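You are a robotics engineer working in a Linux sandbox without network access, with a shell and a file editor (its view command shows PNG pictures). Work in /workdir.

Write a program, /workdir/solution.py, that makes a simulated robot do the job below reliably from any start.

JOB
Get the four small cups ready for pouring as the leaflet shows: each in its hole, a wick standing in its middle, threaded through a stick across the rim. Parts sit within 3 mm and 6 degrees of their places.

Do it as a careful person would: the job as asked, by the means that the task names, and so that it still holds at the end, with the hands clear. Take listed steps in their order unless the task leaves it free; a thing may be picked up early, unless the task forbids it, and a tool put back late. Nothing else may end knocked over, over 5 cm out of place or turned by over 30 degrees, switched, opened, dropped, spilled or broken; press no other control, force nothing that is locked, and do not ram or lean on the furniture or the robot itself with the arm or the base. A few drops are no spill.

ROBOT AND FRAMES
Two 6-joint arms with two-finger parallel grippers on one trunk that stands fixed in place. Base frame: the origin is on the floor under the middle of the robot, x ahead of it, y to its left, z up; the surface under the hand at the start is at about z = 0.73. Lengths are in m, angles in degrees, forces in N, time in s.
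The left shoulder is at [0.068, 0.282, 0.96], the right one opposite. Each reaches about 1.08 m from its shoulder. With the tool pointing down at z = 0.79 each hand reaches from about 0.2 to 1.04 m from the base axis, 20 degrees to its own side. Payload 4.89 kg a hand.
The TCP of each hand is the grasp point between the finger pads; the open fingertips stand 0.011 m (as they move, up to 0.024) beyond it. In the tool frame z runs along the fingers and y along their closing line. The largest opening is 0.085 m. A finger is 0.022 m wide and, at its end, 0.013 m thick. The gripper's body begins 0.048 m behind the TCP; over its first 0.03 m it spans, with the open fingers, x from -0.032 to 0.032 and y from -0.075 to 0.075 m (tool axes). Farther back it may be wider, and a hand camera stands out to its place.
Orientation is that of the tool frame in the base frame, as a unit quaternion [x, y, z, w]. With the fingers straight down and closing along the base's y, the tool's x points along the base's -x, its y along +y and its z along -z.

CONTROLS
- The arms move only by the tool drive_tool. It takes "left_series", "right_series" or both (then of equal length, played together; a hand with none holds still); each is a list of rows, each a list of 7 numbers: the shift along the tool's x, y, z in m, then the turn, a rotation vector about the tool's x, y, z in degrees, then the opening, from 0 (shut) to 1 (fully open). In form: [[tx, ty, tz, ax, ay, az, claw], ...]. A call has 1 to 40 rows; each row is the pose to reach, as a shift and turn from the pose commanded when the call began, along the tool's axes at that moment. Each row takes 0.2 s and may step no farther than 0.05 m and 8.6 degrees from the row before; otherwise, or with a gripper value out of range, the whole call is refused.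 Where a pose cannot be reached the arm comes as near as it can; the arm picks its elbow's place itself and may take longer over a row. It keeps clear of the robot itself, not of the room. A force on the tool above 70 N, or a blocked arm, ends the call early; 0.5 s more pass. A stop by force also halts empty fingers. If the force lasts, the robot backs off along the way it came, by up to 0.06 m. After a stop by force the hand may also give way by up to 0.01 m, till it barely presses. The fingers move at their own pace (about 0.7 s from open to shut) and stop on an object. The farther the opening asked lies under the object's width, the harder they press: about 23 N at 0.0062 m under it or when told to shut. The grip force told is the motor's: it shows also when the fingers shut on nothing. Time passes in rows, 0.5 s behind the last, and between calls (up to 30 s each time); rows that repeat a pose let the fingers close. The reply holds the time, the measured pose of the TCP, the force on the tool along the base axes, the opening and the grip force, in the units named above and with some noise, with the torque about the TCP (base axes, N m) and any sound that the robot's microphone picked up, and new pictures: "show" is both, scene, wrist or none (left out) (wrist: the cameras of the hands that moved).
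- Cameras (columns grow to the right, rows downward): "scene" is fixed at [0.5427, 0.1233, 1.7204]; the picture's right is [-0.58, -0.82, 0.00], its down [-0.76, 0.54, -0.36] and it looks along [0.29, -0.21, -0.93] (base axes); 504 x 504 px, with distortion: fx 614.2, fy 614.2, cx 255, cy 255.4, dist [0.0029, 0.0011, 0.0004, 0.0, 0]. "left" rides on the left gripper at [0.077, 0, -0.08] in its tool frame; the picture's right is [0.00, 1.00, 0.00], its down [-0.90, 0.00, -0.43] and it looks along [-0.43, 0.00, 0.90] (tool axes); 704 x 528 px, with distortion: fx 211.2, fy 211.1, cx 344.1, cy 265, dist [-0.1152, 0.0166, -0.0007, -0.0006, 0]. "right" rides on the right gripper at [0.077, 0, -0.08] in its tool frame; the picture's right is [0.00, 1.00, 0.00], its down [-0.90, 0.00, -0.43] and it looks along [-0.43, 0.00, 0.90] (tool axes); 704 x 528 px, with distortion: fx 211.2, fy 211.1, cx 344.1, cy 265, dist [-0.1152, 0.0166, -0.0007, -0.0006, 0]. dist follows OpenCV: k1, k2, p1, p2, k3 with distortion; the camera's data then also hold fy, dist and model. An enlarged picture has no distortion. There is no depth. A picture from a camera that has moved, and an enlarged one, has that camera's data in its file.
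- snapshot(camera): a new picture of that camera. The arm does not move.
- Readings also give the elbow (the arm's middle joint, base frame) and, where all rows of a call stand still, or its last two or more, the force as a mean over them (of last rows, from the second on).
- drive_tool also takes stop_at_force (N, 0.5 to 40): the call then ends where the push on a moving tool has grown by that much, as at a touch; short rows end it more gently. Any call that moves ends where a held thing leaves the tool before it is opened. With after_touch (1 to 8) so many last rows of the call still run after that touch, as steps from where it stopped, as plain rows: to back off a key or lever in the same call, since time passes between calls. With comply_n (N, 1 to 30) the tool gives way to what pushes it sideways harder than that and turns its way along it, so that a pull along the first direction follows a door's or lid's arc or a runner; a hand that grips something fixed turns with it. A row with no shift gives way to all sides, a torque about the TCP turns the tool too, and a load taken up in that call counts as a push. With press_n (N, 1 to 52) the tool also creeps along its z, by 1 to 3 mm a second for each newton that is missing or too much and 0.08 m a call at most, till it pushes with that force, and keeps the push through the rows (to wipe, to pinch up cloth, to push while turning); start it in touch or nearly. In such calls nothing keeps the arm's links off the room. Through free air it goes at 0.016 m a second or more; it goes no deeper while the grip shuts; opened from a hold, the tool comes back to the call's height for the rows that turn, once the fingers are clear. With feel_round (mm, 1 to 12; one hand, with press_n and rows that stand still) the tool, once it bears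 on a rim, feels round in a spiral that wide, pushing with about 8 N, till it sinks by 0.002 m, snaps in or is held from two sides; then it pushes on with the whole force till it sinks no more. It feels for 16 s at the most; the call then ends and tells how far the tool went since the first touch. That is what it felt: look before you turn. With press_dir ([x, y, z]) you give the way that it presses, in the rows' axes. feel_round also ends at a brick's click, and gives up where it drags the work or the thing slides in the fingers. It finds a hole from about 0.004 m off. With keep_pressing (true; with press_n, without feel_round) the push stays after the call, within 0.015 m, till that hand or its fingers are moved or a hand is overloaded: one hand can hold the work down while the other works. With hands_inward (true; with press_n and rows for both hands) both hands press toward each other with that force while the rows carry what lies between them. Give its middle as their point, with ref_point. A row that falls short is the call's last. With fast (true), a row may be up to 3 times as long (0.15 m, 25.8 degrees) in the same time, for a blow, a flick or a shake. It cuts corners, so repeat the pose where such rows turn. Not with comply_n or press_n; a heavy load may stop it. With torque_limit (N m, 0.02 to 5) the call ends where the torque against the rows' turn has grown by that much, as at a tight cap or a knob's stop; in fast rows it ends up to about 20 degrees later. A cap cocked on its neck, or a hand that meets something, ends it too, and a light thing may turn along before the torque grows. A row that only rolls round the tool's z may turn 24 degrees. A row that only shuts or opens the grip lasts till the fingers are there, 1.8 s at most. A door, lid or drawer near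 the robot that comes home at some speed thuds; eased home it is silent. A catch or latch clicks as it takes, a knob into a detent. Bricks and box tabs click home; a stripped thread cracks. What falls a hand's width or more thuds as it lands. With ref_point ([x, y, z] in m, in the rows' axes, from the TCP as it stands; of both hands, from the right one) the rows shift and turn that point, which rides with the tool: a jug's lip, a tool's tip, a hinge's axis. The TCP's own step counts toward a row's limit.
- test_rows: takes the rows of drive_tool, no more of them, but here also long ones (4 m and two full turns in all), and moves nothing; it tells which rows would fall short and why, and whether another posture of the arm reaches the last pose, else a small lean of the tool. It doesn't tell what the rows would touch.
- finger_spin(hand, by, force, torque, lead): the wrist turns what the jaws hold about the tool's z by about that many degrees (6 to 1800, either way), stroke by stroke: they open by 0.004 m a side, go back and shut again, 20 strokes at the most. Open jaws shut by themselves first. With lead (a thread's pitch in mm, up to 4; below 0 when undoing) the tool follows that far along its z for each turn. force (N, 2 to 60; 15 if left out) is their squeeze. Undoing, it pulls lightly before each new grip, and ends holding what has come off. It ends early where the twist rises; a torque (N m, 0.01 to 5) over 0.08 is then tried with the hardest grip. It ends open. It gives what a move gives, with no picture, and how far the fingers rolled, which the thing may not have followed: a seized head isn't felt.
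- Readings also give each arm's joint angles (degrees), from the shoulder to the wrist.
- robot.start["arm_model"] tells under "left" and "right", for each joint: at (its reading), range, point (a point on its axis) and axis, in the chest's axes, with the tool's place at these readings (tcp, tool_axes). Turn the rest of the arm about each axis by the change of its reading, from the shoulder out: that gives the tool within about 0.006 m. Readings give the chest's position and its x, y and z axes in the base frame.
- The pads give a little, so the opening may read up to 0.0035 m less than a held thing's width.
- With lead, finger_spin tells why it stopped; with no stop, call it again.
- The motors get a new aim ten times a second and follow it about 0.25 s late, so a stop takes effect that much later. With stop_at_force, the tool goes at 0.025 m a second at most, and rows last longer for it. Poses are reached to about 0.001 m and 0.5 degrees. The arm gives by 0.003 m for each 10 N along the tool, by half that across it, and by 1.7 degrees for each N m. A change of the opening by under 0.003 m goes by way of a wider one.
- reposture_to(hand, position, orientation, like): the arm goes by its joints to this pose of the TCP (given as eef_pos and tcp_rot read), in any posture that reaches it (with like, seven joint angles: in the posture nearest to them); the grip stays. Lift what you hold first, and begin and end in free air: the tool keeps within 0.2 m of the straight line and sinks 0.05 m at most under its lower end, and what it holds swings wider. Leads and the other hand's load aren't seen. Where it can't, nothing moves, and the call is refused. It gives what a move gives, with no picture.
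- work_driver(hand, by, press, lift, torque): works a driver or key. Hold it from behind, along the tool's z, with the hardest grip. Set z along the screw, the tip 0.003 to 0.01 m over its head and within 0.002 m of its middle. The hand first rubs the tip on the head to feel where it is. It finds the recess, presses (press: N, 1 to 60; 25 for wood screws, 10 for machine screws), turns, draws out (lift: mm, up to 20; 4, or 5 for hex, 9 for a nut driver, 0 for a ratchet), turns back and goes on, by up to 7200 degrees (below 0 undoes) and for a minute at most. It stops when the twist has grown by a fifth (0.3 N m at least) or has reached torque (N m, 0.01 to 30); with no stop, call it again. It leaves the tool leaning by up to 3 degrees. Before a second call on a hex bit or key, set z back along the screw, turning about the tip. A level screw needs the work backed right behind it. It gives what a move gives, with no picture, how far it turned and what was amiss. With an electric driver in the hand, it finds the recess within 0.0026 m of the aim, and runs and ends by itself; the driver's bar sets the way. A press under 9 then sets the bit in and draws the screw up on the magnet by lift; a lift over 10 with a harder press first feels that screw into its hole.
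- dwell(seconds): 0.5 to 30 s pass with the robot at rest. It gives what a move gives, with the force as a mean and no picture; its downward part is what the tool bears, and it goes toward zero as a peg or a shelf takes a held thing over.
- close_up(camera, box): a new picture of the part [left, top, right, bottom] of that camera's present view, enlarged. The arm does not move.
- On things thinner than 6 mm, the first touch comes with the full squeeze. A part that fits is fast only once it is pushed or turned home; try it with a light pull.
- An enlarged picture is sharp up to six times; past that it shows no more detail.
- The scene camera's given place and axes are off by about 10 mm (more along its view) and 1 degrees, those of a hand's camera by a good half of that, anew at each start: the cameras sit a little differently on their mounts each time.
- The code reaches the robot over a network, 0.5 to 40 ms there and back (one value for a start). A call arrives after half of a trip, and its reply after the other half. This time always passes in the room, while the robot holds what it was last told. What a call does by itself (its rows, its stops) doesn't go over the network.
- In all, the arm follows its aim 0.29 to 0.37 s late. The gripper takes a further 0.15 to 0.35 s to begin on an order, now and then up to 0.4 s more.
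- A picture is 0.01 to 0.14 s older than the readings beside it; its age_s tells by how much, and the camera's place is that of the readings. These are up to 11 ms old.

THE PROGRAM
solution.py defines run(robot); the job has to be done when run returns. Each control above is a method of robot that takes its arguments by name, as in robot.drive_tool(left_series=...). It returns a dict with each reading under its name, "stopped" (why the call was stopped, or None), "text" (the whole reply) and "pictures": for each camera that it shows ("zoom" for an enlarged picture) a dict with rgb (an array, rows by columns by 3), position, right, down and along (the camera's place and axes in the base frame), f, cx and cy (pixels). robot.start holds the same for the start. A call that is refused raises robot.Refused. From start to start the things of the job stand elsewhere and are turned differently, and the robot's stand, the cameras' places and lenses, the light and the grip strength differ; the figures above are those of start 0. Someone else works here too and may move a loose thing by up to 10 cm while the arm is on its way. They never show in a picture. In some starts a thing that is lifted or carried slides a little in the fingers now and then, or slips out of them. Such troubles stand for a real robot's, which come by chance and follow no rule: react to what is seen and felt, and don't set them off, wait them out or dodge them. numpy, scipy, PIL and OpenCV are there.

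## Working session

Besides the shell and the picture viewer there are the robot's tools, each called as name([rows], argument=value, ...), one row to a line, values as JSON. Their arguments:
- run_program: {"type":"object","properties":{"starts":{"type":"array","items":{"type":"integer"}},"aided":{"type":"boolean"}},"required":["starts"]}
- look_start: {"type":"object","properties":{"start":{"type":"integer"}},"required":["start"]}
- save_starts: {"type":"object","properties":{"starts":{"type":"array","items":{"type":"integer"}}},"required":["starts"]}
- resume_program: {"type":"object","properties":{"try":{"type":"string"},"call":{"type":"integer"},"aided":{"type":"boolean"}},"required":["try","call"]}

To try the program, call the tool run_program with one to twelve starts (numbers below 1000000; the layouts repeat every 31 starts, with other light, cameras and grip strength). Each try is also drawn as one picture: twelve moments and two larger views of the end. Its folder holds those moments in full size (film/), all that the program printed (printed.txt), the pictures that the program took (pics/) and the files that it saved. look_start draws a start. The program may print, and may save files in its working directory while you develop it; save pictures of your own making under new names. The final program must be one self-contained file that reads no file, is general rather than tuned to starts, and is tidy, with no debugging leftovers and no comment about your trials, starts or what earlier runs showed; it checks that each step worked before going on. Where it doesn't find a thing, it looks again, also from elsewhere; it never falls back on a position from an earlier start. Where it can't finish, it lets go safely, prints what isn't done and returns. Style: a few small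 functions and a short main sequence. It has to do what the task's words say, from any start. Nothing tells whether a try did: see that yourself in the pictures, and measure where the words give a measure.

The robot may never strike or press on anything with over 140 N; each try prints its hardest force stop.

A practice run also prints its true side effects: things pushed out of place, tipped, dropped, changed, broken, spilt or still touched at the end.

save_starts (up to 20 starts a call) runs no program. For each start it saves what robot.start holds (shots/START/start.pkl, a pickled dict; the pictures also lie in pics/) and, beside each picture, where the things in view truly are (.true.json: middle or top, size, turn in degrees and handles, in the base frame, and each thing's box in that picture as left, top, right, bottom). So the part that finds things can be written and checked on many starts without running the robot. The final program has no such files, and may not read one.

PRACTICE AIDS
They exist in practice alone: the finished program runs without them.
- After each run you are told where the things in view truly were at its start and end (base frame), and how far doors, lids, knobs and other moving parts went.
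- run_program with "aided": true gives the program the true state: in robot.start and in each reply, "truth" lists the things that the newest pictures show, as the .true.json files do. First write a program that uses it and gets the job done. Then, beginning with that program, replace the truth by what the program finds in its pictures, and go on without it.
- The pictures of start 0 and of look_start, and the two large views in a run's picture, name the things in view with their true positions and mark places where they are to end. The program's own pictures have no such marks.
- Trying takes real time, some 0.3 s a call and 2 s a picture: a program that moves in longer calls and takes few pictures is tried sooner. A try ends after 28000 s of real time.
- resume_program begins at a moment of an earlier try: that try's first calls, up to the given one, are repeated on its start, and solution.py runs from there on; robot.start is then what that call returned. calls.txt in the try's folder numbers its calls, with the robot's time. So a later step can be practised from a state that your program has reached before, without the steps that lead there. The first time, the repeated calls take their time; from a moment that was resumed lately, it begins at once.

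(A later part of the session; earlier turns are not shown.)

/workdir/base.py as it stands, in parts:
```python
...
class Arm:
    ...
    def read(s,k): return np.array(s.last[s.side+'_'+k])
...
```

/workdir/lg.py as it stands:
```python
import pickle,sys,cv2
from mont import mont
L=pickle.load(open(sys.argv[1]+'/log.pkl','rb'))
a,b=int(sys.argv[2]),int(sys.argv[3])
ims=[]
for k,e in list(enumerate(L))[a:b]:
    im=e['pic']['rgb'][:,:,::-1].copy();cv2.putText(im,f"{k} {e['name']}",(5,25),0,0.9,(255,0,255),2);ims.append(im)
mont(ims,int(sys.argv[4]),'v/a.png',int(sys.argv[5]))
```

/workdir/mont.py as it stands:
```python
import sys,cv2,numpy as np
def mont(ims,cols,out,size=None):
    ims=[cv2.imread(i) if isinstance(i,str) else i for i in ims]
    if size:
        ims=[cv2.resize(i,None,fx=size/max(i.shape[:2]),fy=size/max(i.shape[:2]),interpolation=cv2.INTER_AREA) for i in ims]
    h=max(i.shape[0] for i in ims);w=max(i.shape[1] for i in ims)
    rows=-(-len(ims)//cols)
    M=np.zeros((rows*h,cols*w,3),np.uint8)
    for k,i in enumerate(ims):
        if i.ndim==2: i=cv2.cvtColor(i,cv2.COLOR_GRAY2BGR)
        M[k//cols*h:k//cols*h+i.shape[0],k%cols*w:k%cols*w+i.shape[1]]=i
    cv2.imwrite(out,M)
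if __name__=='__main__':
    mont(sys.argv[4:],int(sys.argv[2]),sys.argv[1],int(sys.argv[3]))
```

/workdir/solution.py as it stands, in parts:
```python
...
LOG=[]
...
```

```bash
cd /workdir; df -h . | tail -1; mkdir -p src; cat > src/10_base.py <<'E'
"""Get four paper cups ready for pouring: cups into the holder, a wick into each, a stick over each wick.

Lengths are in metres, angles in degrees, and a pose is a 4 x 4 matrix in the base frame.
"""
import copy
import itertools

import cv2
import numpy as np
from scipy.spatial.transform import Rotation

UP = np.array([0.0, 0.0, 1.0])


class Setback(Exception):
    """A step did not work out."""


# ---------------------------------------------------------------- geometry

def shift(x=0.0, y=0.0, z=0.0):
    pose = np.eye(4)
    pose[:3, 3] = x, y, z
    return pose


def turn(x=0.0, y=0.0, z=0.0):
    """The pose that turns by a rotation vector."""
    pose = np.eye(4)
    pose[:3, :3] = cv2.Rodrigues(np.radians([x, y, z]))[0]
    return pose


def rotation_vector(pose):
    return Rotation.from_matrix(pose[:3, :3]).as_rotvec(degrees=True)


def inverse(pose):
    return np.linalg.inv(pose)


def apply(pose, points):
    return points @ pose[:3, :3].T + pose[:3, 3]


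def placed(pose, position):
    """The same orientation at another position."""
    return shift(*(position - pose[:3, 3])) @ pose


def nudged(pose, change):
    """A pose shifted by change[:3] and turned about its origin by change[3:] radians, in base axes."""
    return placed(turn(*np.degrees(change[3:])) @ pose, pose[:3, 3] + change[:3])


def unit(vectors):
    return vectors / (np.linalg.norm(vectors, axis=-1, keepdims=True) + 1e-12)


def angle_between(a, b):
    return np.degrees(np.arccos(np.clip(unit(a) @ unit(b), -1, 1)))


def heading(vector):
    return np.degrees(np.arctan2(vector[1], vector[0]))


def wrapped(angle, period=360):
    return (angle + period / 2) % period - period / 2


def apart(a, b):
    """The level distance between two poses."""
    return np.linalg.norm(a[:2, 3] - b[:2, 3])


def ring(radius, z=0.0, count=48):
    """Points on a level circle about the z axis, and the outward direction at each."""
    angles = (np.arange(count) + 0.5) * 2 * np.pi / count
    outward = np.c_[np.cos(angles), np.sin(angles), np.zeros(count)]
    return radius * outward + z * UP, outward


def block(half_x, half_y, low, high):
    """The corners of a box about the z axis."""
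    return np.array(list(itertools.product((-half_x, half_x), (-half_y, half_y), (low, high))))


# ---------------------------------------------------------------- the arms

FULL_OPENING = 0.085
POINTING_DOWN = turn(y=180)
CAMERA_MOUNT = shift(0.077, 0, -0.08) @ turn(z=90) @ turn(x=-25.5)
SHOULDERS = {"left": np.array([0.06, 0.42, 0.96]), "right": np.array([0.06, -0.42, 0.96])}
TOOL_LENGTH, WRIST_OFFSET, WRIST_LINK, LONGEST_STRETCH = 0.242, 0.134, 0.1, 0.806


def tool_frame(yaw=0.0, pitch=0.0):
    """Fingers down with the camera behind them, facing along yaw and swung forward by pitch."""
    return turn(z=yaw) @ POINTING_DOWN @ turn(y=-pitch)


def yaw_and_lean(pose):
    """Split a tool's orientation into its yaw and the lean that follows, as a rotation vector."""
    axis = -pose[:3, 2]
    lean = unit(np.cross(UP, axis)) * angle_between(UP, axis)
    return heading(-(turn(*-lean) @ pose)[:3, 0]), lean


def fingertip(width):
    """How far the fingertips stand beyond the TCP at an opening."""
    return np.sqrt(0.0575 ** 2 - (width / 2 - 0.0057) ** 2) - 0.033


def finger_parts(width):
    """The fingers and their links as wedges of eight corners each, in the tool frame."""
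    gap, tip = width / 2, fingertip(width)
    slices = [(tip, 0.011, gap, gap + 0.008), (tip - 0.004, 0.011, gap, gap + 0.008),
              (tip - 0.007, 0.011, gap, gap + 0.014), (tip - 0.036, 0.011, gap, gap + 0.016),
              (tip - 0.041, 0.02, gap, gap + 0.033), (-0.05, 0.02, 0.0, 0.075)]
    return [np.array([[x, side * y, z] for z, half, inner, outer in pair
                      for x in (-half, half) for y in (inner, outer)])
            for side in (-1, 1) for pair in zip(slices, slices[1:])]


class Hand:
    """One arm with its gripper and its camera."""

    def __init__(self, robot, side):
        self.robot, self.side = robot, side
        self.reply = robot.start
        self.lens = robot.start["pictures"][side]
        self.asked_width = min(self.width, FULL_OPENING)
        self.mount_error = np.eye(4)
        self.place_errors = []

    @property
    def width(self):
        return self.reply[self.side + "_width"]

    @property
    def grip_force(self):
        return self.reply[self.side + "_gripper_force"]

    @property
    def pose(self):
        rotation = Rotation.from_quat(self.reply[self.side + "_tcp_rot"]).as_rotvec(degrees=True)
        return shift(*self.reply[self.side + "_eef_pos"]) @ turn(*rotation)

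    def facing(self, position):
        """The yaw in which the arm points at a position."""
        return heading(position - SHOULDERS[self.side])

    def reaches(self, pose):
        wrist = pose[:3, 3] - TOOL_LENGTH * pose[:3, 2] - SHOULDERS[self.side]
        aside = np.arcsin(min(1.0, WRIST_OFFSET / np.hypot(*wrist[:2]))) * np.sign(SHOULDERS[self.side][1])
        swing = np.arctan2(wrist[1], wrist[0]) + aside
        ahead, across = np.array([np.cos(swing), np.sin(swing), 0]), np.array([-np.sin(swing), np.cos(swing), 0])
        link = unit(np.cross(pose[:3, 2], across))
        forearm_end = wrist - WRIST_LINK * link
        return (0.3 < np.hypot(forearm_end @ ahead, forearm_end[2]) < LONGEST_STRETCH
                and angle_between(link, -pose[:3, 0]) < 150 and abs(yaw_and_lean(pose)[0]) < 165)

    def drive(self, poses, width=None, **options):
        """Play tool poses as rows, and tell whether they were stopped early."""
        if width is not None:
            self.asked_width = width
        back, claw = inverse(self.pose), float(np.clip(self.asked_width / FULL_OPENING, 0, 1))
        rows = [[*(back @ pose)[:3, 3].tolist(), *rotation_vector(back @ pose).tolist(), claw] for pose in poses]
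        self.reply = self.robot.drive_tool(**{self.side + "_series": rows}, **options)
        return bool(self.reply["stopped"])

    def way_to(self, goal, step):
        """Poses along the straight way to a goal; the yaw never passes round behind the wrist."""
        start = self.pose
        (yaw0, lean0), (yaw1, lean1) = yaw_and_lean(start), yaw_and_lean(goal)
        travel = goal[:3, 3] - start[:3, 3]
        swing = np.hypot(yaw1 - yaw0, np.linalg.norm(lean1 - lean0))
        count = int(max(np.linalg.norm(travel) / step, swing / 7.5)) + 1
        return [placed(turn(*(lean0 + t * (lean1 - lean0))) @ tool_frame(yaw0 + t * (yaw1 - yaw0)),
                       start[:3, 3] + t * travel) for t in np.arange(1, count + 1) / count]

    def move(self, goal, width=None, step=0.045):
        way = self.way_to(goal, step)
        for first in range(0, len(way), 20):
            if self.drive(way[first:first + 20], width):
                raise Setback(f"the {self.side} hand was stopped: {self.reply['stopped']}")

    def settle(self, goal, tolerance):
        """Correct the level position, which the joints' friction leaves a little off."""
        for _ in range(5):
            if apart(self.pose, goal) < tolerance:
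                break
            self.move(goal)

    def feel_towards(self, goal, force=2.0):
        """Go slowly to a goal, and tell whether a touch ended the way."""
        way = self.way_to(goal, 0.004)
        return any(self.drive(way[first:first + 40], stop_at_force=force) for first in range(0, len(way), 40))

    def set_width(self, width):
        self.drive([self.pose] * 2, width)

    def photograph(self, points):
        """An enlarged picture from the hand's camera that takes in the points."""
        seen = apply(inverse(self.pose @ CAMERA_MOUNT @ self.mount_error), points)
        seen[:, 2] = np.maximum(seen[:, 2], 0.02)
        lens, size = self.lens, np.array(self.lens["rgb"].shape[1::-1])
        matrix = np.array([[lens["f"], 0, lens["cx"]], [0, lens.get("fy", lens["f"]), lens["cy"]], [0, 0, 1]])
        pixels = cv2.projectPoints(seen, np.zeros(3), np.zeros(3), matrix, lens.get("dist"))[0][:, 0]
        middle = np.clip((pixels.min(0) + pixels.max(0)) / 2, size / 8, size * 7 / 8)
        half = np.maximum(np.ptp(pixels, axis=0) / 2, size / 12)
        box = np.r_[np.maximum(middle - half, 0), np.minimum(middle + half, size)]
        picture = self.robot.close_up(camera=self.side, box=[int(v) for v in box])["pictures"]["zoom"]
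        axes = Rotation.from_matrix(np.c_[picture["right"], picture["down"], picture["along"]])
        camera = shift(*picture["position"]) @ turn(*axes.as_rotvec(degrees=True))
        self.place_errors.append((camera @ inverse(CAMERA_MOUNT) - self.pose)[:3, 3])
        camera = shift(*-np.median(self.place_errors, axis=0)) @ camera
        return View(picture, self, camera @ inverse(CAMERA_MOUNT))

    def viewpoint(self, target, distance, yaw=0.0, pitch=0.0):
        """A reachable pose that shows a target clear of the fingers, swung forward as far as need be."""
        for swing in np.arange(pitch, 45, 5):
            tool = tool_frame(yaw, swing)
            sight = tool @ turn(y=-12)
            pose = placed(tool, target - distance * sight[:3, 2] - (tool @ CAMERA_MOUNT)[:3, 3])
            if self.reaches(pose):
                return pose
        return None
E
cat > src/20_view.py <<'E'


# ---------------------------------------------------------------- pictures

class View:
    """An undistorted picture from a hand's camera, with the tool's pose at that moment."""

    def __init__(self, picture, hand, tool):
        self.hand, self.tool = hand, tool
        self.focal, self.centre = picture["f"], np.array([picture["cx"], picture["cy"]])
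        rgb = picture["rgb"].astype(np.float32)
        self.image = cv2.GaussianBlur(rgb / np.percentile(rgb, 70), (0, 0), 0.7)
        self.width = hand.width

    @property
    def camera(self):
        return self.tool @ CAMERA_MOUNT @ self.hand.mount_error
E
cat > dev_collect.py <<'E'

import pickle,time
def run(robot):
    H=np.array([t['centre'] for t in robot.start['truth'] if 'holder' in t['name']][0]);H[2]=0.767
    hands={s:Hand(robot,s) for s in('left','right')};LOG=[];t0=time.time()
    orig=robot.close_up
    park=lambda h:h.move(placed(tool_frame(),np.array([0.56,0.40*np.sign(SHOULDERS[h.side][1]),1.02])))
    class P:
        def __getattr__(s,k): return getattr(robot,k)
        def close_up(s,**k):
            s.r=robot.close_up(**k);return s.r
    p=P()
    for h in hands.values(): h.robot=p
    def shot(h,name,target,dist,half,yaw=0,pitch=0):
        pose=h.viewpoint(target,dist,yaw,pitch);h.move(pose)
        v=h.photograph(target+half)
        LOG.append(dict(name=name,side=h.side,pic=p.r['pictures']['zoom'],tool=v.tool,width=v.width,truth=p.r['truth']))
        if len(LOG)==1: print(p.r.keys())
    park(hands['left'])
    for side,sg in(('right',-1),('left',1)):
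        h=hands[side]
        shot(h,'cal',H+[0,sg*0.04,0],0.22,block(.06,.15,0,0),yaw=-sg*60,pitch=10)
        shot(h,'cal',H+[0,sg*0.04,0],0.22,block(.06,.15,0,0),yaw=sg*45,pitch=-10)
        shot(h,'cal',H+[0,sg*0.04,0],0.22,block(.06,.15,0,0),yaw=0,pitch=30)
        for dy in (0.04,0.19,0.33):
            shot(h,'survey',H+[0.05,sg*dy,-0.037],0.33,block(.21,.24,0,0))
        park(h)
    pickle.dump(LOG,open('log.pkl','wb'));print('real',time.time()-t0)
E
cat src/10_base.py src/20_view.py dev_collect.py > solution.py
```

```text
/dev/vda        252G  1.6G   80G   2% /
```

run_program(starts=[0,6,17,10], aided=true)

```text
start 0: the program ran to its end; ended at 36 s after 27 calls; force stops 0; side effects: none; picture: runs/007_start0/film.png
truly, at the start (base frame, m): small paper cup middle [0.895, -0.046, 0.77], turned 0.0 degrees; long wick middle [0.77, 0.245, 0.784], turned 0.0 degrees; drilled craft stick middle [0.705, -0.357, 0.732], turned 101.0 degrees; small paper cup middle [0.895, 0.12, 0.77], turned 40.0 degrees; long wick middle [0.813, 0.197, 0.784], turned 0.0 degrees; drilled craft stick middle [0.803, -0.332, 0.736], turned 0.0 degrees; small paper cup middle [0.895, -0.129, 0.77], turned 80.0 degrees; long wick middle [0.856, 0.245, 0.784], turned 0.0 degrees; drilled craft stick middle [0.999, -0.315, 0.732], turned -118.0 degrees; small paper cup middle [0.895, 0.037, 0.77], turned 120.0 degrees; long wick middle [0.899, 0.197, 0.784], turned 0.0 degrees; drilled craft stick middle [0.958, -0.215, 0.738], turned -39.0 degrees; polka dot cup holder middle [0.787, -0.005, 0.753], turned -90.0 degrees
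truly, at the end (base frame, m): small paper cup middle [0.895, -0.046, 0.77], turned 0.0 degrees; long wick middle [0.77, 0.245, 0.784], turned 0.0 degrees; drilled craft stick middle [0.705, -0.357, 0.732], turned 101.0 degrees; small paper cup middle [0.895, 0.12, 0.77], turned 40.0 degrees; long wick middle [0.813, 0.197, 0.784], turned 0.0 degrees; drilled craft stick middle [0.803, -0.332, 0.736], turned 0.0 degrees; small paper cup middle [0.895, -0.129, 0.77], turned 80.0 degrees; long wick middle [0.856, 0.245, 0.784], turned 0.0 degrees; drilled craft stick middle [0.999, -0.315, 0.732], turned -118.0 degrees; small paper cup middle [0.895, 0.037, 0.77], turned 120.0 degrees; long wick middle [0.899, 0.197, 0.784], turned 0.0 degrees; drilled craft stick middle [0.958, -0.215, 0.738], turned -39.0 degrees
dict_keys(['stopped', 'text', '1.36 times; it has an f, cx and cy of its own', 'truth', 'pictures'])
real 57.12053442001343

start 6: the program ran to its end; ended at 32 s after 27 calls; force stops 0; side effects: none; picture: runs/007_start6/film.png
truly, at the start (base frame, m): small paper cup middle [0.845, -0.146, 0.77], turned 0.0 degrees; long wick middle [0.72, 0.145, 0.784], turned 0.0 degrees; drilled craft stick middle [0.713, -0.36, 0.752], turned -90.0 degrees; small paper cup middle [0.845, 0.02, 0.77], turned 40.0 degrees; long wick middle [0.763, 0.097, 0.784], turned 0.0 degrees; drilled craft stick middle [0.95, -0.36, 0.732], turned -130.0 degrees; small paper cup middle [0.888, -0.242, 0.77], turned -17.0 degrees; long wick middle [0.806, 0.145, 0.784], turned 0.0 degrees; drilled craft stick middle [0.685, -0.347, 0.74], turned 81.0 degrees; small paper cup middle [0.886, -0.069, 0.77], turned 10.0 degrees; long wick middle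 [0.849, 0.097, 0.784], turned 0.0 degrees; drilled craft stick middle [0.859, -0.438, 0.739], turned 66.0 degrees; polka dot cup holder middle [0.737, -0.105, 0.753], turned -90.0 degrees; cup board middle [0.785, -0.12, 0.74], turned -90.0 degrees
truly, at the end (base frame, m): small paper cup middle [0.845, -0.146, 0.77], turned 0.0 degrees; long wick middle [0.72, 0.145, 0.784], turned 0.0 degrees; drilled craft stick middle [0.713, -0.36, 0.752], turned -90.0 degrees; small paper cup middle [0.845, 0.02, 0.77], turned 40.0 degrees; long wick middle [0.763, 0.097, 0.784], turned 0.0 degrees; drilled craft stick middle [0.95, -0.36, 0.732], turned -130.0 degrees; small paper cup middle [0.888, -0.242, 0.77], turned -17.0 degrees; long wick middle [0.806, 0.145, 0.784], turned 0.0 degrees; drilled craft stick middle [0.685, -0.347, 0.74], turned 81.0 degrees; small paper cup middle [0.886, -0.069, 0.77], turned 10.0 degrees; long wick middle [0.849, 0.097, 0.784], turned 0.0 degrees; drilled craft stick middle [0.859, -0.438, 0.739], turned 66.0 degrees; polka dot cup holder middle [0.737, -0.105, 0.753], turned -90.0 degrees
dict_keys(['stopped', 'text', '1.37 times; it has an f, cx and cy of its own', 'truth', 'pictures'])
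real 54.251200914382935

start 17: the program ran to its end; ended at 35 s after 27 calls; force stops 0; side effects: none; picture: runs/007_start17/film.png
truly, at the start (base frame, m): small paper cup middle [0.895, -0.096, 0.77], turned 0.0 degrees; long wick middle [0.77, 0.195, 0.784], turned 0.0 degrees; drilled craft stick middle [0.762, -0.358, 0.74], turned -24.0 degrees; small paper cup middle [0.877, 0.063, 0.77], turned -5.0 degrees; long wick middle [0.813, 0.147, 0.784], turned 0.0 degrees; drilled craft stick middle [0.811, -0.31, 0.752], turned -90.0 degrees; small paper cup middle [0.939, -0.196, 0.77], turned -146.0 degrees; long wick middle [0.856, 0.195, 0.784], turned 0.0 degrees; drilled craft stick middle [0.909, -0.407, 0.737], turned -112.0 degrees; small paper cup middle [0.974, -0.063, 0.756], turned -68.0 degrees; long wick middle [0.899, 0.147, 0.784], turned 0.0 degrees; drilled craft stick middle [0.984, -0.382, 0.732], turned 71.0 degrees; polka dot cup holder middle [0.787, -0.055, 0.753], turned -90.0 degrees; cup board middle [0.835, -0.07, 0.74], turned -90.0 degrees
truly, at the end (base frame, m): small paper cup middle [0.895, -0.096, 0.77], turned 0.0 degrees; long wick middle [0.77, 0.195, 0.784], turned 0.0 degrees; drilled craft stick middle [0.762, -0.358, 0.74], turned -24.0 degrees; small paper cup middle [0.877, 0.063, 0.77], turned -5.0 degrees; long wick middle [0.813, 0.147, 0.784], turned 0.0 degrees; drilled craft stick middle [0.811, -0.31, 0.752], turned -90.0 degrees; small paper cup middle [0.939, -0.196, 0.77], turned -146.0 degrees; long wick middle [0.856, 0.195, 0.784], turned 0.0 degrees; drilled craft stick middle [0.909, -0.407, 0.737], turned -112.0 degrees; small paper cup middle [0.974, -0.063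, 0.756], turned -68.0 degrees; long wick middle [0.899, 0.147, 0.784], turned 0.0 degrees; drilled craft stick middle [0.984, -0.382, 0.732], turned 71.0 degrees
dict_keys(['stopped', 'text', '1.36 times; it has an f, cx and cy of its own', 'truth', 'pictures'])
real 55.77139234542847

start 10: the program ran to its end; ended at 33 s after 27 calls; force stops 0; side effects: none; picture: runs/007_start10/film.png
truly, at the start (base frame, m): small paper cup middle [0.845, -0.046, 0.77], turned 0.0 degrees; long wick middle [0.72, 0.245, 0.784], turned 0.0 degrees; drilled craft stick middle [0.664, -0.339, 0.732], turned 92.0 degrees; small paper cup middle [0.845, 0.12, 0.77], turned 40.0 degrees; long wick middle [0.763, 0.197, 0.784], turned 0.0 degrees; drilled craft stick middle [0.75, -0.341, 0.737], turned 160.0 degrees; small paper cup middle [0.845, -0.129, 0.77], turned 80.0 degrees; long wick middle [0.806, 0.245, 0.784], turned 0.0 degrees; drilled craft stick middle [0.893, -0.262, 0.74], turned 153.0 degrees; small paper cup middle [0.845, 0.037, 0.77], turned 120.0 degrees; long wick middle [0.849, 0.197, 0.784], turned 0.0 degrees; drilled craft stick middle [0.92, -0.166, 0.732], turned -77.0 degrees; polka dot cup holder middle [0.737, -0.005, 0.753], turned -90.0 degrees; cup board middle [0.785, -0.02, 0.74], turned -90.0 degrees
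truly, at the end (base frame, m): small paper cup middle [0.845, -0.046, 0.77], turned 0.0 degrees; long wick middle [0.72, 0.245, 0.784], turned 0.0 degrees; drilled craft stick middle [0.664, -0.339, 0.732], turned 92.0 degrees; small paper cup middle [0.845, 0.12, 0.77], turned 40.0 degrees; long wick middle [0.763, 0.197, 0.784], turned 0.0 degrees; drilled craft stick middle [0.75, -0.341, 0.737], turned 160.0 degrees; small paper cup middle [0.845, -0.129, 0.77], turned 80.0 degrees; long wick middle [0.806, 0.245, 0.784], turned 0.0 degrees; drilled craft stick middle [0.893, -0.262, 0.74], turned 153.0 degrees; small paper cup middle [0.845, 0.037, 0.77], turned 120.0 degrees; long wick middle [0.849, 0.197, 0.784], turned 0.0 degrees; drilled craft stick middle [0.92, -0.166, 0.732], turned -77.0 degrees
dict_keys(['stopped', 'text', '1.36 times; it has an f, cx and cy of its own', 'truth', 'pictures'])
real 54.83706974983215
```

```bash
cd /workdir; ls runs; python3 lg.py runs/*start17 0 12 4 480
```

```text
002_start1
004_start18
005_start22
006_start22
007_start0
007_start10
007_start17
007_start6
```

View /workdir/v/a.png

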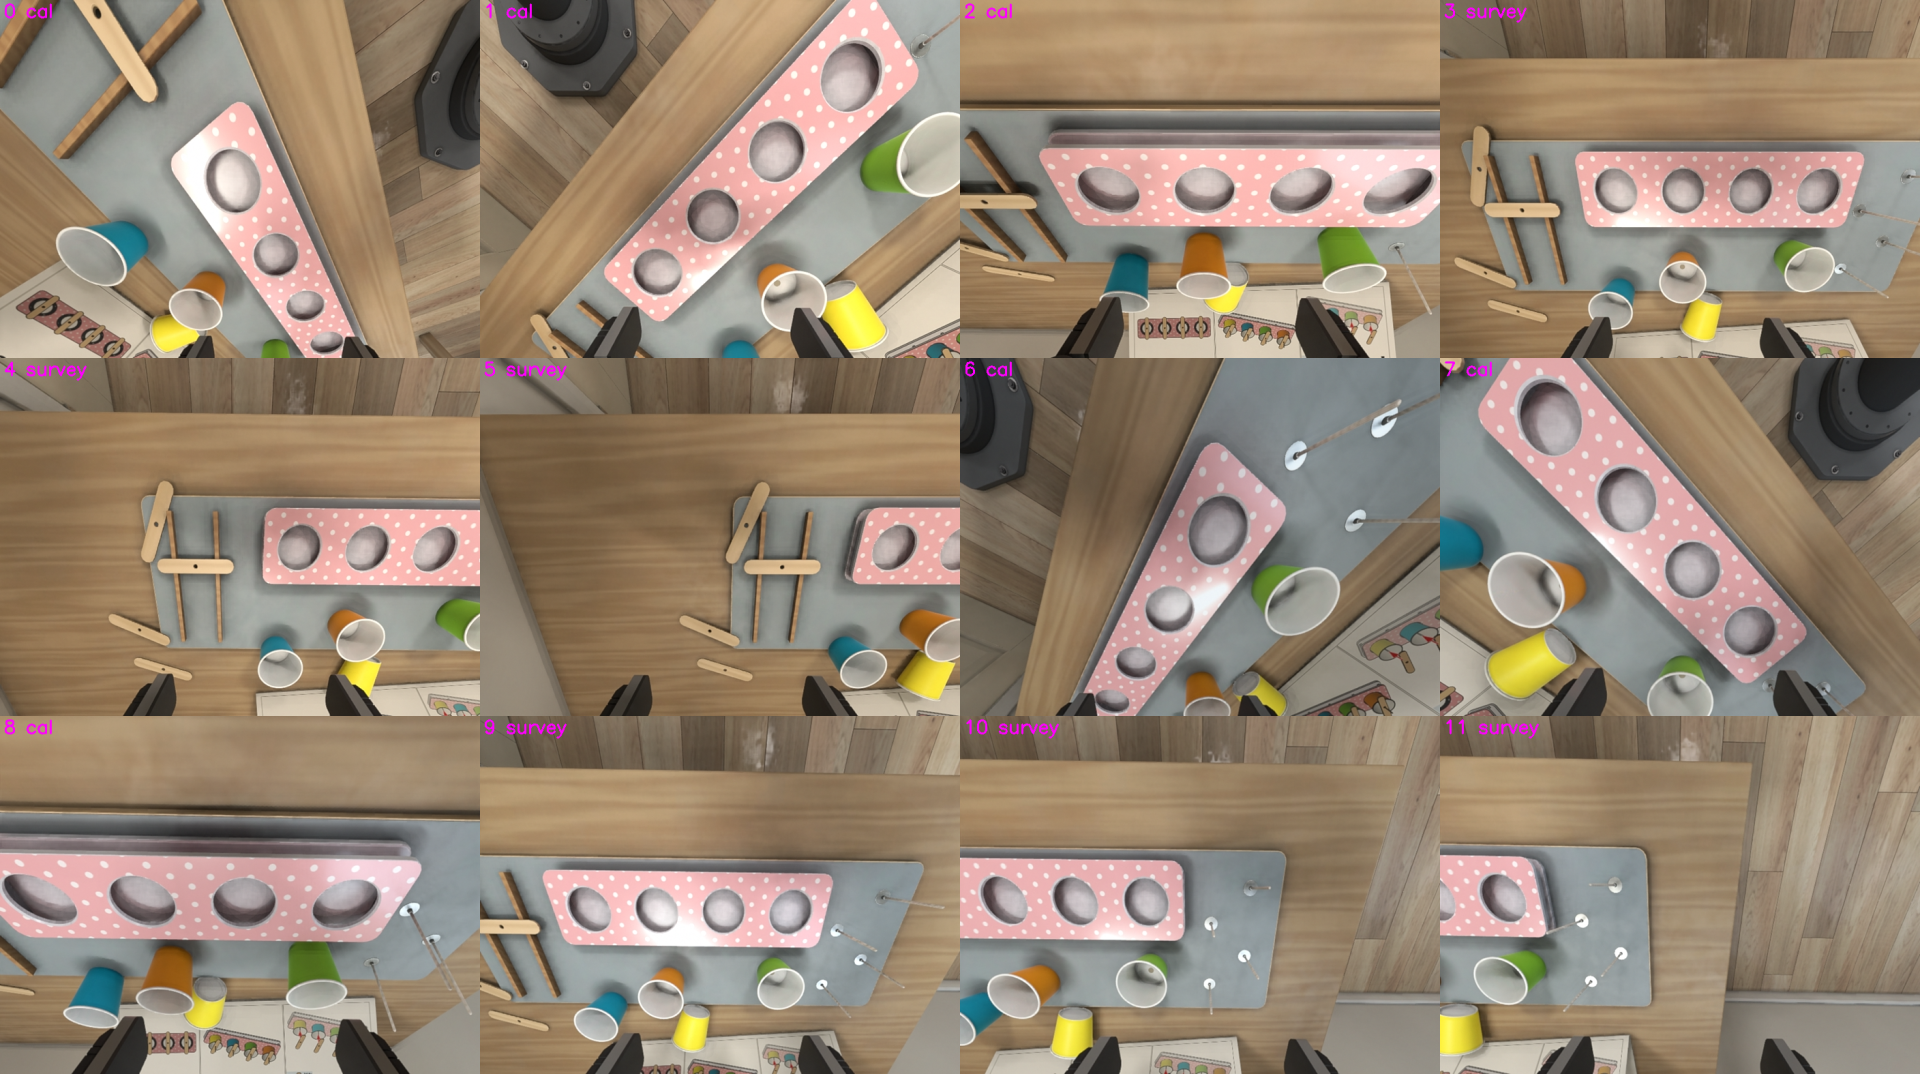

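```bash
cd /workdir; cat > src/20_view.py <<'E'


# ---------------------------------------------------------------- pictures

class View:
    """An undistorted picture from a hand's camera, with the tool's pose at that moment."""

    def __init__(self, picture, hand, tool):
        self.hand, self.tool = hand, tool
        self.focal, self.centre = picture["f"], np.array([picture["cx"], picture["cy"]])
        rgb = picture["rgb"].astype(np.float32)
        self.image = cv2.GaussianBlur(rgb / np.float32(np.percentile(rgb, 70) + 1), (0, 0), 0.7)
        self.clear = np.zeros(rgb.shape[:2], np.uint8)
        self.clear[3:-3, 3:-3] = 1
        for part in finger_parts(hand.width):
            self.hide(apply(tool, part), 0.001 if hand.calibrated else 0.008)

    @property
    def camera(self):
        return self.tool @ CAMERA_MOUNT @ self.hand.mount_error

    @property
    def eye(self):
        return self.camera[:3, 3]

    def pixels(self, points):
        seen = apply(inverse(self.camera), points)
        return seen[..., :2] / np.maximum(seen[..., 2:], 0.01) * self.focal + self.centre

    def pixel_size(self, points):
        return apply(inverse(self.camera), points)[..., 2] / self.focal

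    def outline(self, points):
        return cv2.convexHull(np.clip(self.pixels(points), -5000, 5000).round().astype(np.int32))

    def hide(self, corners, margin):
        """Leave the part of the picture that a convex body covers out of account."""
        grown = (corners[:, None] + block(margin, margin, -margin, margin)).reshape(-1, 3)
        cv2.fillConvexPoly(self.clear, self.outline(grown), 0)

    def sees(self, points):
        column, row = np.moveaxis(self.pixels(points).round().astype(int), -1, 0)
        rows, columns = self.clear.shape
        return self.clear[np.clip(row, 0, rows - 1), np.clip(column, 0, columns - 1)] > 0

    def colours(self, pixels):
        """The colours at a two-dimensional array of pixels."""
        found = cv2.remap(self.image, pixels.astype(np.float32), None, cv2.INTER_LINEAR,
                          borderMode=cv2.BORDER_REPLICATE)
        return found.reshape(*pixels.shape[:2], -1)

    def onto_level(self, points, z):
        """Where the lines of sight through points meet a level plane."""
        sight = points - self.eye
        return self.eye + sight * (z - self.eye[2]) / sight[..., 2:]

    def with_image(self, image):
        other = copy.copy(self)
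        other.image = image
        return other


def saturated(contrast):
    return contrast ** 2 / (contrast ** 2 + 0.06 ** 2)


def find_edges(view, thing, pose, reach, tint):
    """Look across each edge of a thing for the picture's edge, about as far as reach.

    A tint asks for edges whose inside holds more of that colour mix; without one, any edge will do.
    Gives the points, their normals, the offsets found, the edges' strengths and the pixel size.
    """
    points, normals = thing.edges(apply(inverse(pose), view.eye))
    points, normals = apply(pose, points), normals @ pose[:3, :3].T
    seen = view.sees(points)
    points, normals = points[seen], normals[seen]
    if not len(points):
        return points, normals, np.zeros(0), np.zeros(0), np.zeros(0)
    pixel = view.pixel_size(points)
    steps, reach = np.linspace(-3, 3, 37), np.maximum(reach, pixel)
    middle = view.pixels(points)[:, None]
    across = (view.pixels(points + 1e-4 * normals)[:, None] - middle) / 1e-4
    line = middle + across * (reach[:, None] * steps)[..., None]
    span = across * np.maximum(1.1 * pixel, reach / 8)[:, None, None]
    inner, outer = view.colours(line - span), view.colours(line + span)
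    if tint is None:
        contrast = np.linalg.norm(inner - outer, axis=2) / np.sqrt(3)
    else:
        contrast = np.maximum((inner - outer) @ np.array(tint), 0)
    contrast = contrast / (0.3 + 0.7 * inner.mean(axis=(1, 2)))[:, None]
    before, here, after = contrast[:, :-2], contrast[:, 1:-1], contrast[:, 2:]
    strength = saturated(here) * (here >= before) * (here >= after)
    best = np.arange(len(points)), np.argmax(strength * np.exp(-steps[1:-1] ** 2 / 2), axis=1)
    between = (before - after)[best] / np.minimum(2 * (before + after - 2 * here)[best], -1e-6)
    offsets = (steps[1:-1][best[1]] + np.clip(between, -0.5, 0.5) / 6) * reach
    return points, normals, offsets, strength[best], pixel


def robust_step(rows, offsets, strengths, pixel, reach, prior, slack):
    """The change that explains the offsets best, heeding no stray ones; slack ties it to a prior."""
    change = np.zeros(rows.shape[1])
    scale, hold = np.maximum(reach / 2, pixel / 2), 1 / np.square(slack)
    for _ in range(4):
        weights = strengths / (1 + ((offsets - rows @ change) / scale) ** 2) / (2 * np.maximum(reach / 2, pixel)) ** 2
        change = np.linalg.solve(rows.T * weights @ rows + np.diag(hold), rows.T * weights @ offsets + hold * prior)
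    return change


def motion_rows(points, normals, pivot):
    """How a small shift and a small turn about a pivot move edges along their normals."""
    return np.c_[normals, np.cross(points - pivot, normals)]


FREE = (0.02, 0.02, 0.02, 0.3, 0.3, 0.3)
LEVEL = (0.02, 0.02, 1e-6, 1e-6, 1e-6, 0.3)


def fit(thing, pose, views, reach, finest=0.0003, slack=FREE, tint=None):
    """Draw a pose onto the edges in the views, looking ever less far for them."""
    total = np.zeros(6)
    for distance in np.geomspace(reach, finest, 4 + int(2 * np.log2(reach / finest))):
        found = [find_edges(view, thing, pose, distance, tint) for view in views]
        points, normals, offsets, strengths, pixel = map(np.concatenate, zip(*found))
        change = robust_step(motion_rows(points, normals, pose[:3, 3]), offsets, strengths, pixel,
                             distance, -total, slack)
        pose, total = nudged(pose, change), total + change
    return pose


def support(thing, pose, views, tint=None):
    """The share of a thing's edges in view that the pictures bear out."""
    found = [find_edges(view, thing, pose, 0.0005, tint) for view in views]
    _, _, offsets, strengths, pixel = map(np.concatenate, zip(*found))
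    return np.sum(strengths * np.exp(-(offsets / np.maximum(0.0006, pixel)) ** 2)) / max(len(offsets), 40)


def level_grid(centre, half, step):
    """A level grid of points about a centre; rows run along x and columns along y."""
    xs, ys = (centre[k] + np.arange(-half[k], half[k], step) for k in (0, 1))
    return np.stack(np.meshgrid(xs, ys, centre[2], indexing="ij"), axis=-1)[:, :, 0]


def peaks(scores, count, spacing):
    """The places of the highest peaks of a map, no two nearer than spacing cells."""
    scores, found = scores.copy(), []
    for _ in range(count):
        row, column = np.unravel_index(np.argmax(scores), scores.shape)
        found.append((row, column))
        scores[max(row - spacing, 0):row + spacing + 1, max(column - spacing, 0):column + spacing + 1] = -np.inf
    return found


def match_outline(view, thing, centre, half, step, yaws, count):
    """The likeliest level poses of a thing, from sliding its outline over the view as seen from above."""
    grid = level_grid(centre, half, step)
    plan = cv2.GaussianBlur(view.colours(view.pixels(grid)) @ np.float32(thing.tint), (0, 0), 1.2)
    slopes = np.stack(np.gradient(plan)) * cv2.erode(view.sees(grid).astype(np.float32), np.ones((5, 5)))
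    slopes /= np.linalg.norm(slopes, axis=0) + 0.012
    maps = []
    for yaw in yaws:
        pose = shift(*centre) @ turn(z=yaw)
        points, normals = thing.edges(apply(inverse(pose), view.eye))
        on_plan = view.onto_level(apply(pose, points), centre[2])
        inward = unit(view.onto_level(apply(pose, points - 1e-4 * normals), centre[2]) - on_plan)
        cells = np.round((on_plan - centre)[:, :2] / step).astype(int)
        size = np.abs(cells).max(axis=0)
        kernels = np.zeros((2, *(2 * size + 1)), np.float32)
        for axis in (0, 1):
            np.add.at(kernels[axis], tuple((cells + size).T), inward[:, axis] / len(cells))
        maps.append(sum(cv2.filter2D(slopes[axis], -1, kernels[axis], borderType=cv2.BORDER_CONSTANT)
                        for axis in (0, 1)))
    best = np.argmax(maps, axis=0)
    return [shift(*grid[cell]) @ turn(z=yaws[best[cell]]) for cell in peaks(np.max(maps, axis=0), count, 12)]


def calibrate(hand, holder, views):
    """Find how the hand's camera really sits on its mount, from views of the holder's holes."""
    pose, total = holder.pose, np.zeros(12)
    slack = (0.02, 0.02, 0.02, 1e-6, 1e-6, 0.1, 0.01, 0.01, 0.01, 0.02, 0.02, 0.02)
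    for reach in np.geomspace(0.008, 0.0003, 14):
        found = []
        for view in views:
            points, normals, *rest = find_edges(view, holder, pose, reach, holder.tint)
            of_camera = motion_rows(points, normals, view.eye) @ np.kron(np.eye(2), view.camera[:3, :3])
            found.append((np.c_[motion_rows(points, normals, pose[:3, 3]), -of_camera], *rest))
        change = robust_step(*map(np.concatenate, zip(*found)), reach, -total, slack)
        pose, total = nudged(pose, change[:6]), total + change
        hand.mount_error = hand.mount_error @ nudged(np.eye(4), change[6:])
    return pose
E
cat > src/30_things.py <<'E'


# ---------------------------------------------------------------- the things

def rim_edges(points, outward, eye):
    """Level edges, with their normals across the line of sight."""
    normals = unit(np.cross(points - eye, np.cross(UP, outward)))
    return points, normals * np.sign(eye[2] - points[:, 2:])


def tube_edges(points, tangents, radius, eye):
    """Both flanks of a round tube."""
    normals = unit(np.cross(points - eye, tangents))
    return np.r_[points + radius * normals, points - radius * normals], np.r_[normals, -normals]


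def rounded_outline(half_x, half_y, radius, z, spacing):
    """Points along a level rectangle with round corners, and the outward direction at each."""
    corners, outward = ring(radius, z, 4 * max(int(radius / spacing * 1.6), 1))
    parts = [(corners + np.sign(outward) * [half_x - radius, half_y - radius, 0], outward)]
    for (x, y), length, out in (((1, 0), half_y, half_x), ((0, 1), half_x, half_y)):
        along = np.arange(radius - length + spacing / 2, length - radius, spacing)[:, None]
        for normal in np.array([[x, y, 0.0], [-x, -y, 0.0]]):
            parts.append((along * [y, x, 0] + out * normal + z * UP, np.ones_like(along) * normal))
    return joined(*parts)


def joined(*parts):
    return tuple(map(np.concatenate, zip(*parts)))


def chosen(part, keep):
    return part[0][keep], part[1][keep]


def faces(part, eye):
    """Which points of an outline have their outer side towards the eye."""
    return np.sum((eye - part[0]) * part[1], axis=1) > 0


def outside(excess):
    """The signed distance to a solid, given how far points exceed each of its half sizes."""
    return np.linalg.norm(np.maximum(excess, 0), axis=-1) + np.minimum(excess.max(axis=-1), 0)


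def box_distance(points, half_x, half_y, low, high):
    return outside(np.abs(points - UP * (low + high) / 2) - [half_x, half_y, (high - low) / 2])


def cone_distance(points, low_radius, high_radius, height):
    radius = np.interp(points[:, 2], [0, height], [low_radius, high_radius])
    return outside(np.c_[np.hypot(*points[:, :2].T) - radius, np.abs(points[:, 2] - height / 2) - height / 2])


class Thing:
    """A rigid thing. In its own frame it has edges(eye), distance(points) and the corners of a hull."""

    def __init__(self, pose=None):
        self.pose = pose

    @property
    def position(self):
        return self.pose[:3, 3]

    def clearance(self, points):
        return self.distance(apply(inverse(self.pose), points))


class Holder(Thing):
    """The origin is the middle of its top; the row of holes runs along y."""
    tint = (1.0, -0.8, 0.0)
    half, height, hole_radius, hole_depth = (0.043, 0.168), 0.028, 0.0271, 0.0199
    holes = [shift(y=0.083 * k) for k in (1.5, 0.5, -0.5, -1.5)]
    hull = block(*half, -height, 0)

    def edges(self, eye):
        border = rounded_outline(*self.half, 0.012, 0, 0.006)
        points, outward = ring(self.hole_radius)
        holes = [(apply(hole, points), -outward) for hole in self.holes]
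        return rim_edges(*joined(chosen(border, ~faces(border, eye)), *holes), eye)

    def distance(self, points):
        return box_distance(points, *self.half, -self.height, 0)


class Board(Thing):
    """The origin is the middle of its top; it carries two rails."""
    tint = (-1.0, 0.0, 1.0)
    half, height = (0.105, 0.305), 0.009
    rails = [shift(0, -0.215), shift(0, -0.265)]
    rail_size = (0.088, 0.003, 0, 0.012)

    def edges(self, eye):
        return rim_edges(*rounded_outline(self.half[0] - 0.001, self.half[1] - 0.001, 0.012, 0, 0.008), eye)

    def distance(self, points):
        return np.min([box_distance(points, *self.half, -self.height, 0)]
                      + [box_distance(points - rail[:3, 3], *self.rail_size) for rail in self.rails], axis=0)


class Leaflet(Thing):
    """The origin is the middle of its lower edge; it leans back towards x."""
    tint = (-0.3, 0.0, 1.0)
    half_width, length, lean = 0.21, 0.29, turn(y=25)

    def edges(self, eye):
        along, upward = np.linspace(-self.half_width, self.half_width, 50), np.linspace(0, 0.09, 15)
        points = np.r_[np.outer(along, [0, 1, 0]), np.outer(upward, UP) + [0, self.half_width, 0],
                       np.outer(upward, UP) - [0, self.half_width, 0]]
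        tangents = np.repeat([[0, -1, 0], [0, 0, -1], [0, 0, 1]], [50, 15, 15], axis=0)
        points = apply(self.lean, points)
        return points, unit(np.cross(points - eye, apply(self.lean, tangents)))

    def distance(self, points):
        points = apply(inverse(self.lean), points) - [0.06, 0, 0]
        return box_distance(points, 0.06, self.half_width, -0.06, self.length)


class Cup(Thing):
    """The origin is the middle of its foot; z points to the mouth."""
    height, foot_radius, wall_radius, rim_radius, bead, floor = 0.062, 0.0215, 0.0277, 0.0281, 0.0011, 0.005
    hull = np.r_[ring(foot_radius, 0, 16)[0], ring(rim_radius + bead, height, 16)[0]]

    def __init__(self, colour, pose=None):
        super().__init__(pose)
        self.colour, self.name = colour, colour + " cup"

    def outer_wall(self, eye):
        """The wall's two flanks, and which points of a ring lie on the side that is seen."""
        slope = (self.wall_radius - self.foot_radius) / self.height
        spread = np.arccos(np.clip((self.foot_radius + slope * eye[2]) / np.hypot(*eye[:2]), -1, 1))
        angles = np.repeat(np.arctan2(eye[1], eye[0]) + spread * np.array([-1, 1]), 14)
        outward, z = np.c_[np.cos(angles), np.sin(angles), 0 * angles], np.tile(np.linspace(0.002, 0.056, 14), 2)
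        flanks = outward * (self.foot_radius + slope * z[:, None]) + np.outer(z, UP), unit(outward - slope * UP)
        return chosen(flanks, np.full(28, 0.3 < spread < 2.8)), ring(1)[1] @ unit(eye * [1, 1, 0]) > np.cos(spread)

    def through_mouth(self, points, eye):
        """How far from the axis the lines of sight to points pass the mouth."""
        if eye[2] <= self.height:
            return np.full(len(points), np.inf)
        crossing = points + (eye - points) * (self.height - points[:, 2:]) / (eye[2] - points[:, 2:])
        return np.hypot(*crossing[:, :2].T)

    def edges(self, eye):
        flanks, front = self.outer_wall(eye)
        wall = joined(flanks, chosen(rim_edges(*ring(self.foot_radius), eye), front | (eye[2] < 0)))
        points, outward = ring(self.rim_radius, self.height - self.bead)
        rim = tube_edges(points, np.cross(UP, outward), self.bead, eye)
        return joined(chosen(wall, self.through_mouth(wall[0], eye) > self.rim_radius + 2 * self.bead),
                      chosen(rim, np.tile(front | (eye[2] > self.height), 2)))

    def distance(self, points):
        return cone_distance(points, self.foot_radius, self.rim_radius + self.bead, self.height)


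class CupPaint(Cup):
    """The coloured part of a cup alone."""

    def edges(self, eye):
        flanks, front = self.outer_wall(eye)
        foot = rim_edges(*ring(self.foot_radius), eye)
        lip = rim_edges(*ring(self.rim_radius, self.height - 2 * self.bead), eye)
        return joined(flanks, chosen((foot[0], foot[1] * -np.sign(foot[1][:, 2:])), front),
                      chosen((lip[0], lip[1] * np.sign(lip[1][:, 2:])), front))


class Wick(Thing):
    """The origin is the middle of its tab's underside; z runs along the stem."""
    name = "wick"
    length, radius, tab_radius = 0.09, 0.0012, 0.009
    hull = np.r_[ring(tab_radius, 0, 8)[0], ring(radius, length, 4)[0]]

    def edges(self, eye):
        stem = tube_edges(np.outer(np.linspace(0.008, self.length - 0.002, 36), UP), UP, self.radius, eye)
        sight = unit(self.length * UP - eye)
        onward = np.tile(unit(UP - sight[2] * sight), (4, 1))
        tip = (self.length - self.radius) * UP + self.radius * onward, onward
        return joined(stem, tip, rim_edges(*ring(self.tab_radius, 0.0005, 32), eye))

    def distance(self, points):
        return np.minimum(cone_distance(points, self.radius, self.radius, self.length),
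                          cone_distance(points, self.tab_radius, self.tab_radius, 0.001))


class Stick(Thing):
    """The origin is the middle of its hole; x runs along it and z is up."""
    name = "stick"
    tint = (1.0, 0.0, 0.0)
    half, thickness, hole_radius = (0.05, 0.009), 0.003, 0.0026
    hull = np.r_[rounded_outline(*half, half[1], -thickness / 2, 0.005)[0],
                 rounded_outline(*half, half[1], thickness / 2, 0.005)[0]]
    top = rounded_outline(*half, half[1], thickness / 2, 0.0025)

    def edges(self, eye):
        points, outward = ring(self.hole_radius, self.thickness / 2, 20)
        return rim_edges(*joined(self.top, (points, -outward)), eye)

    def distance(self, points):
        return box_distance(points, *self.half, -self.thickness / 2, self.thickness / 2)
E
sed -i 's/        self.mount_error = np.eye(4)/        self.mount_error, self.calibrated = np.eye(4), False/' src/10_base.py
cat > dv.py <<'E'
import glob,pickle,time,sys
exec(''.join(open(f).read() for f in sorted(glob.glob('/workdir/src/*.py'))))
from mont import mont
np.set_printoptions(precision=2,suppress=True,linewidth=170)
class FH:
    def __init__(s,side): s.side=side;s.mount_error=np.eye(4);s.calibrated=False;s.width=0.085
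def load(run):
    L=pickle.load(open(glob.glob(f'/workdir/runs/{run}/log.pkl')[0],'rb'));hands={s:FH(s) for s in('left','right')};V=[];T={}
    for e in L:
        h=hands[e['side']]
        if 'tool' not in e:
            p=e['pic'];C=np.eye(4);C[:3,:3]=Rotation.from_matrix(np.c_[p['right'],p['down'],p['along']]).as_matrix();C[:3,3]=p['position']
            e['tool']=shift(*-np.array({'right':[-.25,-.12,-.4],'left':[.8,-.4,.5]}[e['side']])/1000)@C@inverse(CAMERA_MOUNT);e['width']=e['reads'][e['side']+'_width']
        h.width=e['width'];v=View(e['pic'],h,e['tool']);v.e=e;v.name=e['name'];v.rgb=e['pic']['rgb'];V.append(v)
        for t in e['truth']: T[(t['name'],tuple(t['centre']))]=t
    return hands,V,list(T.values())
def redo(V):
    for v in V:
        v.hand.width=v.e['width'];View.__init__(v,v.e['pic'],v.hand,v.tool)
def draw(v,things,s=1,crop=False,mask=True):
    im=cv2.resize(v.rgb[:,:,::-1],None,fx=s,fy=s,interpolation=cv2.INTER_CUBIC).copy();A=[]
    if mask:
        for c in cv2.findContours(v.clear,cv2.RETR_LIST,cv2.CHAIN_APPROX_SIMPLE)[0]: cv2.polylines(im,[(c*s).astype(np.int32)],True,(255,255,0),1)
    for t in things:
        P=apply(t.pose,t.edges(apply(inverse(t.pose),v.eye))[0]);U=(v.pixels(P)+.5)*s-.5;A.append(U)
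        for u in U:
            if abs(u).max()<1e4: cv2.circle(im,tuple(int(round(a*16)) for a in u),12,(255,0,255) if s<2 else (255,0,0),-1,cv2.LINE_AA,4)
    if crop:
        A=np.vstack(A);a=np.clip(A.min(0)-25,0,None).astype(int);b=np.clip(A.max(0)+25,30,None).astype(int);c=im[a[1]:b[1],a[0]:b[0]]
        if c.size: im=c
    return im
def pp(T): return '%.1f %.1f %.1f yaw %.2f tilt %.1f'%(*T[:3,3]*1000,heading(T[:3,0]),angle_between(T[:3,2],UP))
def cal(hands,V,T,names=('cal','survey')):
    H=Holder();v=[v for v in V if v.name in names][3 if 'survey' in [v.name for v in V] else 1]
    H.pose=match_outline(v,H,np.array([0.76,0,0.767]),(0.25,0.4),0.002,np.arange(-90,90,3),1)[0]
    for s,h in hands.items():
        W=[v for v in V if v.hand is h and v.name in names]
        H.pose=calibrate(h,H,W);h.calibrated=True
        if VERB: print(s,pp(H.pose),h.mount_error[:3,3]*1000,rotation_vector(h.mount_error),np.array([support(H,H.pose,[w],H.tint) for w in W]))
    redo(V);return H
VERB=True
E
cat > t1.py <<'E'
from dv import *
for run in('007_start0','007_start6','007_start10','007_start17','005_start22'):
    hands,V,T=load(run);t=time.time();H=cal(hands,V,T);print([t['centre'] for t in T if 'holder' in t['name']],time.time()-t)
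    for x in T:
        if 'leaf' in x['name']: print(x)
    if run=='007_start6':
        def rect(v,z,c,half,s):
            return np.clip(v.colours(v.pixels(level_grid([*c,z],half,s)))*170,0,255).astype(np.uint8)[::-1,::-1,::-1]
        mont([rect(V[4],0.739,(0.785,-0.36),(0.125,0.125),0.0004),rect(V[4],0.751,(0.785,-0.36),(0.125,0.125),0.0004),draw(V[0],[H]),draw(V[8],[H])],2,'v/a.png')
E
python3 t1.py
```

```text
left 786.8 -5.0 767.4 yaw -0.06 tilt 0.0 [-1.1  -0.92 -7.4 ] [-0.51 -0.02  0.28] [0.76 0.78 0.79 0.76 0.79 0.82]
right 786.7 -5.0 767.3 yaw 0.03 tilt 0.0 [3.69 4.11 1.99] [-0.47  0.51  0.46] [0.68 0.76 0.77 0.76 0.83 0.84]
[[0.787, -0.005, 0.753]] 2.2944774627685547
{'name': 'cup leaflet', 'centre': [1.119, -0.014, 0.863], 'size': [0.42, 0.193, 0.265], 'yaw': -89.0, 'tilt': 0, 'foot_top_z': [0.73, 0.995]}
left 737.1 -105.0 766.1 yaw -0.05 tilt 0.0 [ 1.68  5.24 -7.55] [ 0.24 -0.49 -0.01] [0.76 0.76 0.75 0.71 0.76 0.65]
right 737.3 -104.6 765.6 yaw -0.19 tilt 0.0 [-4.65 -1.97 -4.06] [-0.35 -0.26  0.46] [0.65 0.76 0.71 0.7  0.77 0.64]
[[0.737, -0.105, 0.753]] 1.7905056476593018
{'name': 'cup leaflet', 'centre': [1.066, -0.084, 0.863], 'size': [0.42, 0.193, 0.265], 'yaw': -92.0, 'tilt': 0, 'foot_top_z': [0.73, 0.995]}
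left 736.7 -4.8 767.0 yaw -0.02 tilt 0.0 [  1.29   0.18 -13.44] [-0.02  0.32 -0.11] [0.59 0.65 0.71 0.62 0.69 0.74]
right 736.7 -4.9 767.3 yaw -0.02 tilt 0.0 [  2.2    0.63 -12.81] [ 0.22 -0.55 -0.83] [0.56 0.69 0.68 0.67 0.68 0.56]
[[0.737, -0.005, 0.753]] 1.9626080989837646
{'name': 'cup leaflet', 'centre': [1.075, -0.022, 0.863], 'size': [0.42, 0.193, 0.265], 'yaw': -90.0, 'tilt': 0, 'foot_top_z': [0.73, 0.995]}
left 787.0 -55.2 766.7 yaw 0.02 tilt 0.0 [-1.4   3.26 -1.21] [ 0.13  0.34 -0.81] [0.79 0.79 0.77 0.68 0.83 0.85]
right 786.8 -55.0 767.8 yaw -0.02 tilt 0.0 [ -3.5    3.14 -14.98] [ 0.06 -0.2  -0.26] [0.71 0.75 0.69 0.77 0.8  0.87]
[[0.787, -0.055, 0.753]] 1.6893069744110107
{'name': 'cup leaflet', 'centre': [1.11, -0.006, 0.863], 'size': [0.42, 0.193, 0.265], 'yaw': -85.0, 'tilt': 0, 'foot_top_z': [0.73, 0.995]}
left 736.8 -4.6 766.8 yaw -0.35 tilt 0.0 [4.3  0.82 1.52] [-0.36 -0.59  0.69] [0.73 0.52 0.7  0.65 0.57 0.66]
right 736.8 -4.8 767.0 yaw -0.41 tilt 0.0 [ 3.26  5.33 -0.88] [0.09 0.2  0.39] [0.72 0.46 0.71 0.62 0.71 0.43]
[[0.737, -0.005, 0.753]] 2.0347399711608887
{'name': 'cup leaflet', 'centre': [1.07, 0.003, 0.863], 'size': [0.42, 0.193, 0.265], 'yaw': -86.0, 'tilt': 0, 'foot_top_z': [0.73, 0.995]}
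```

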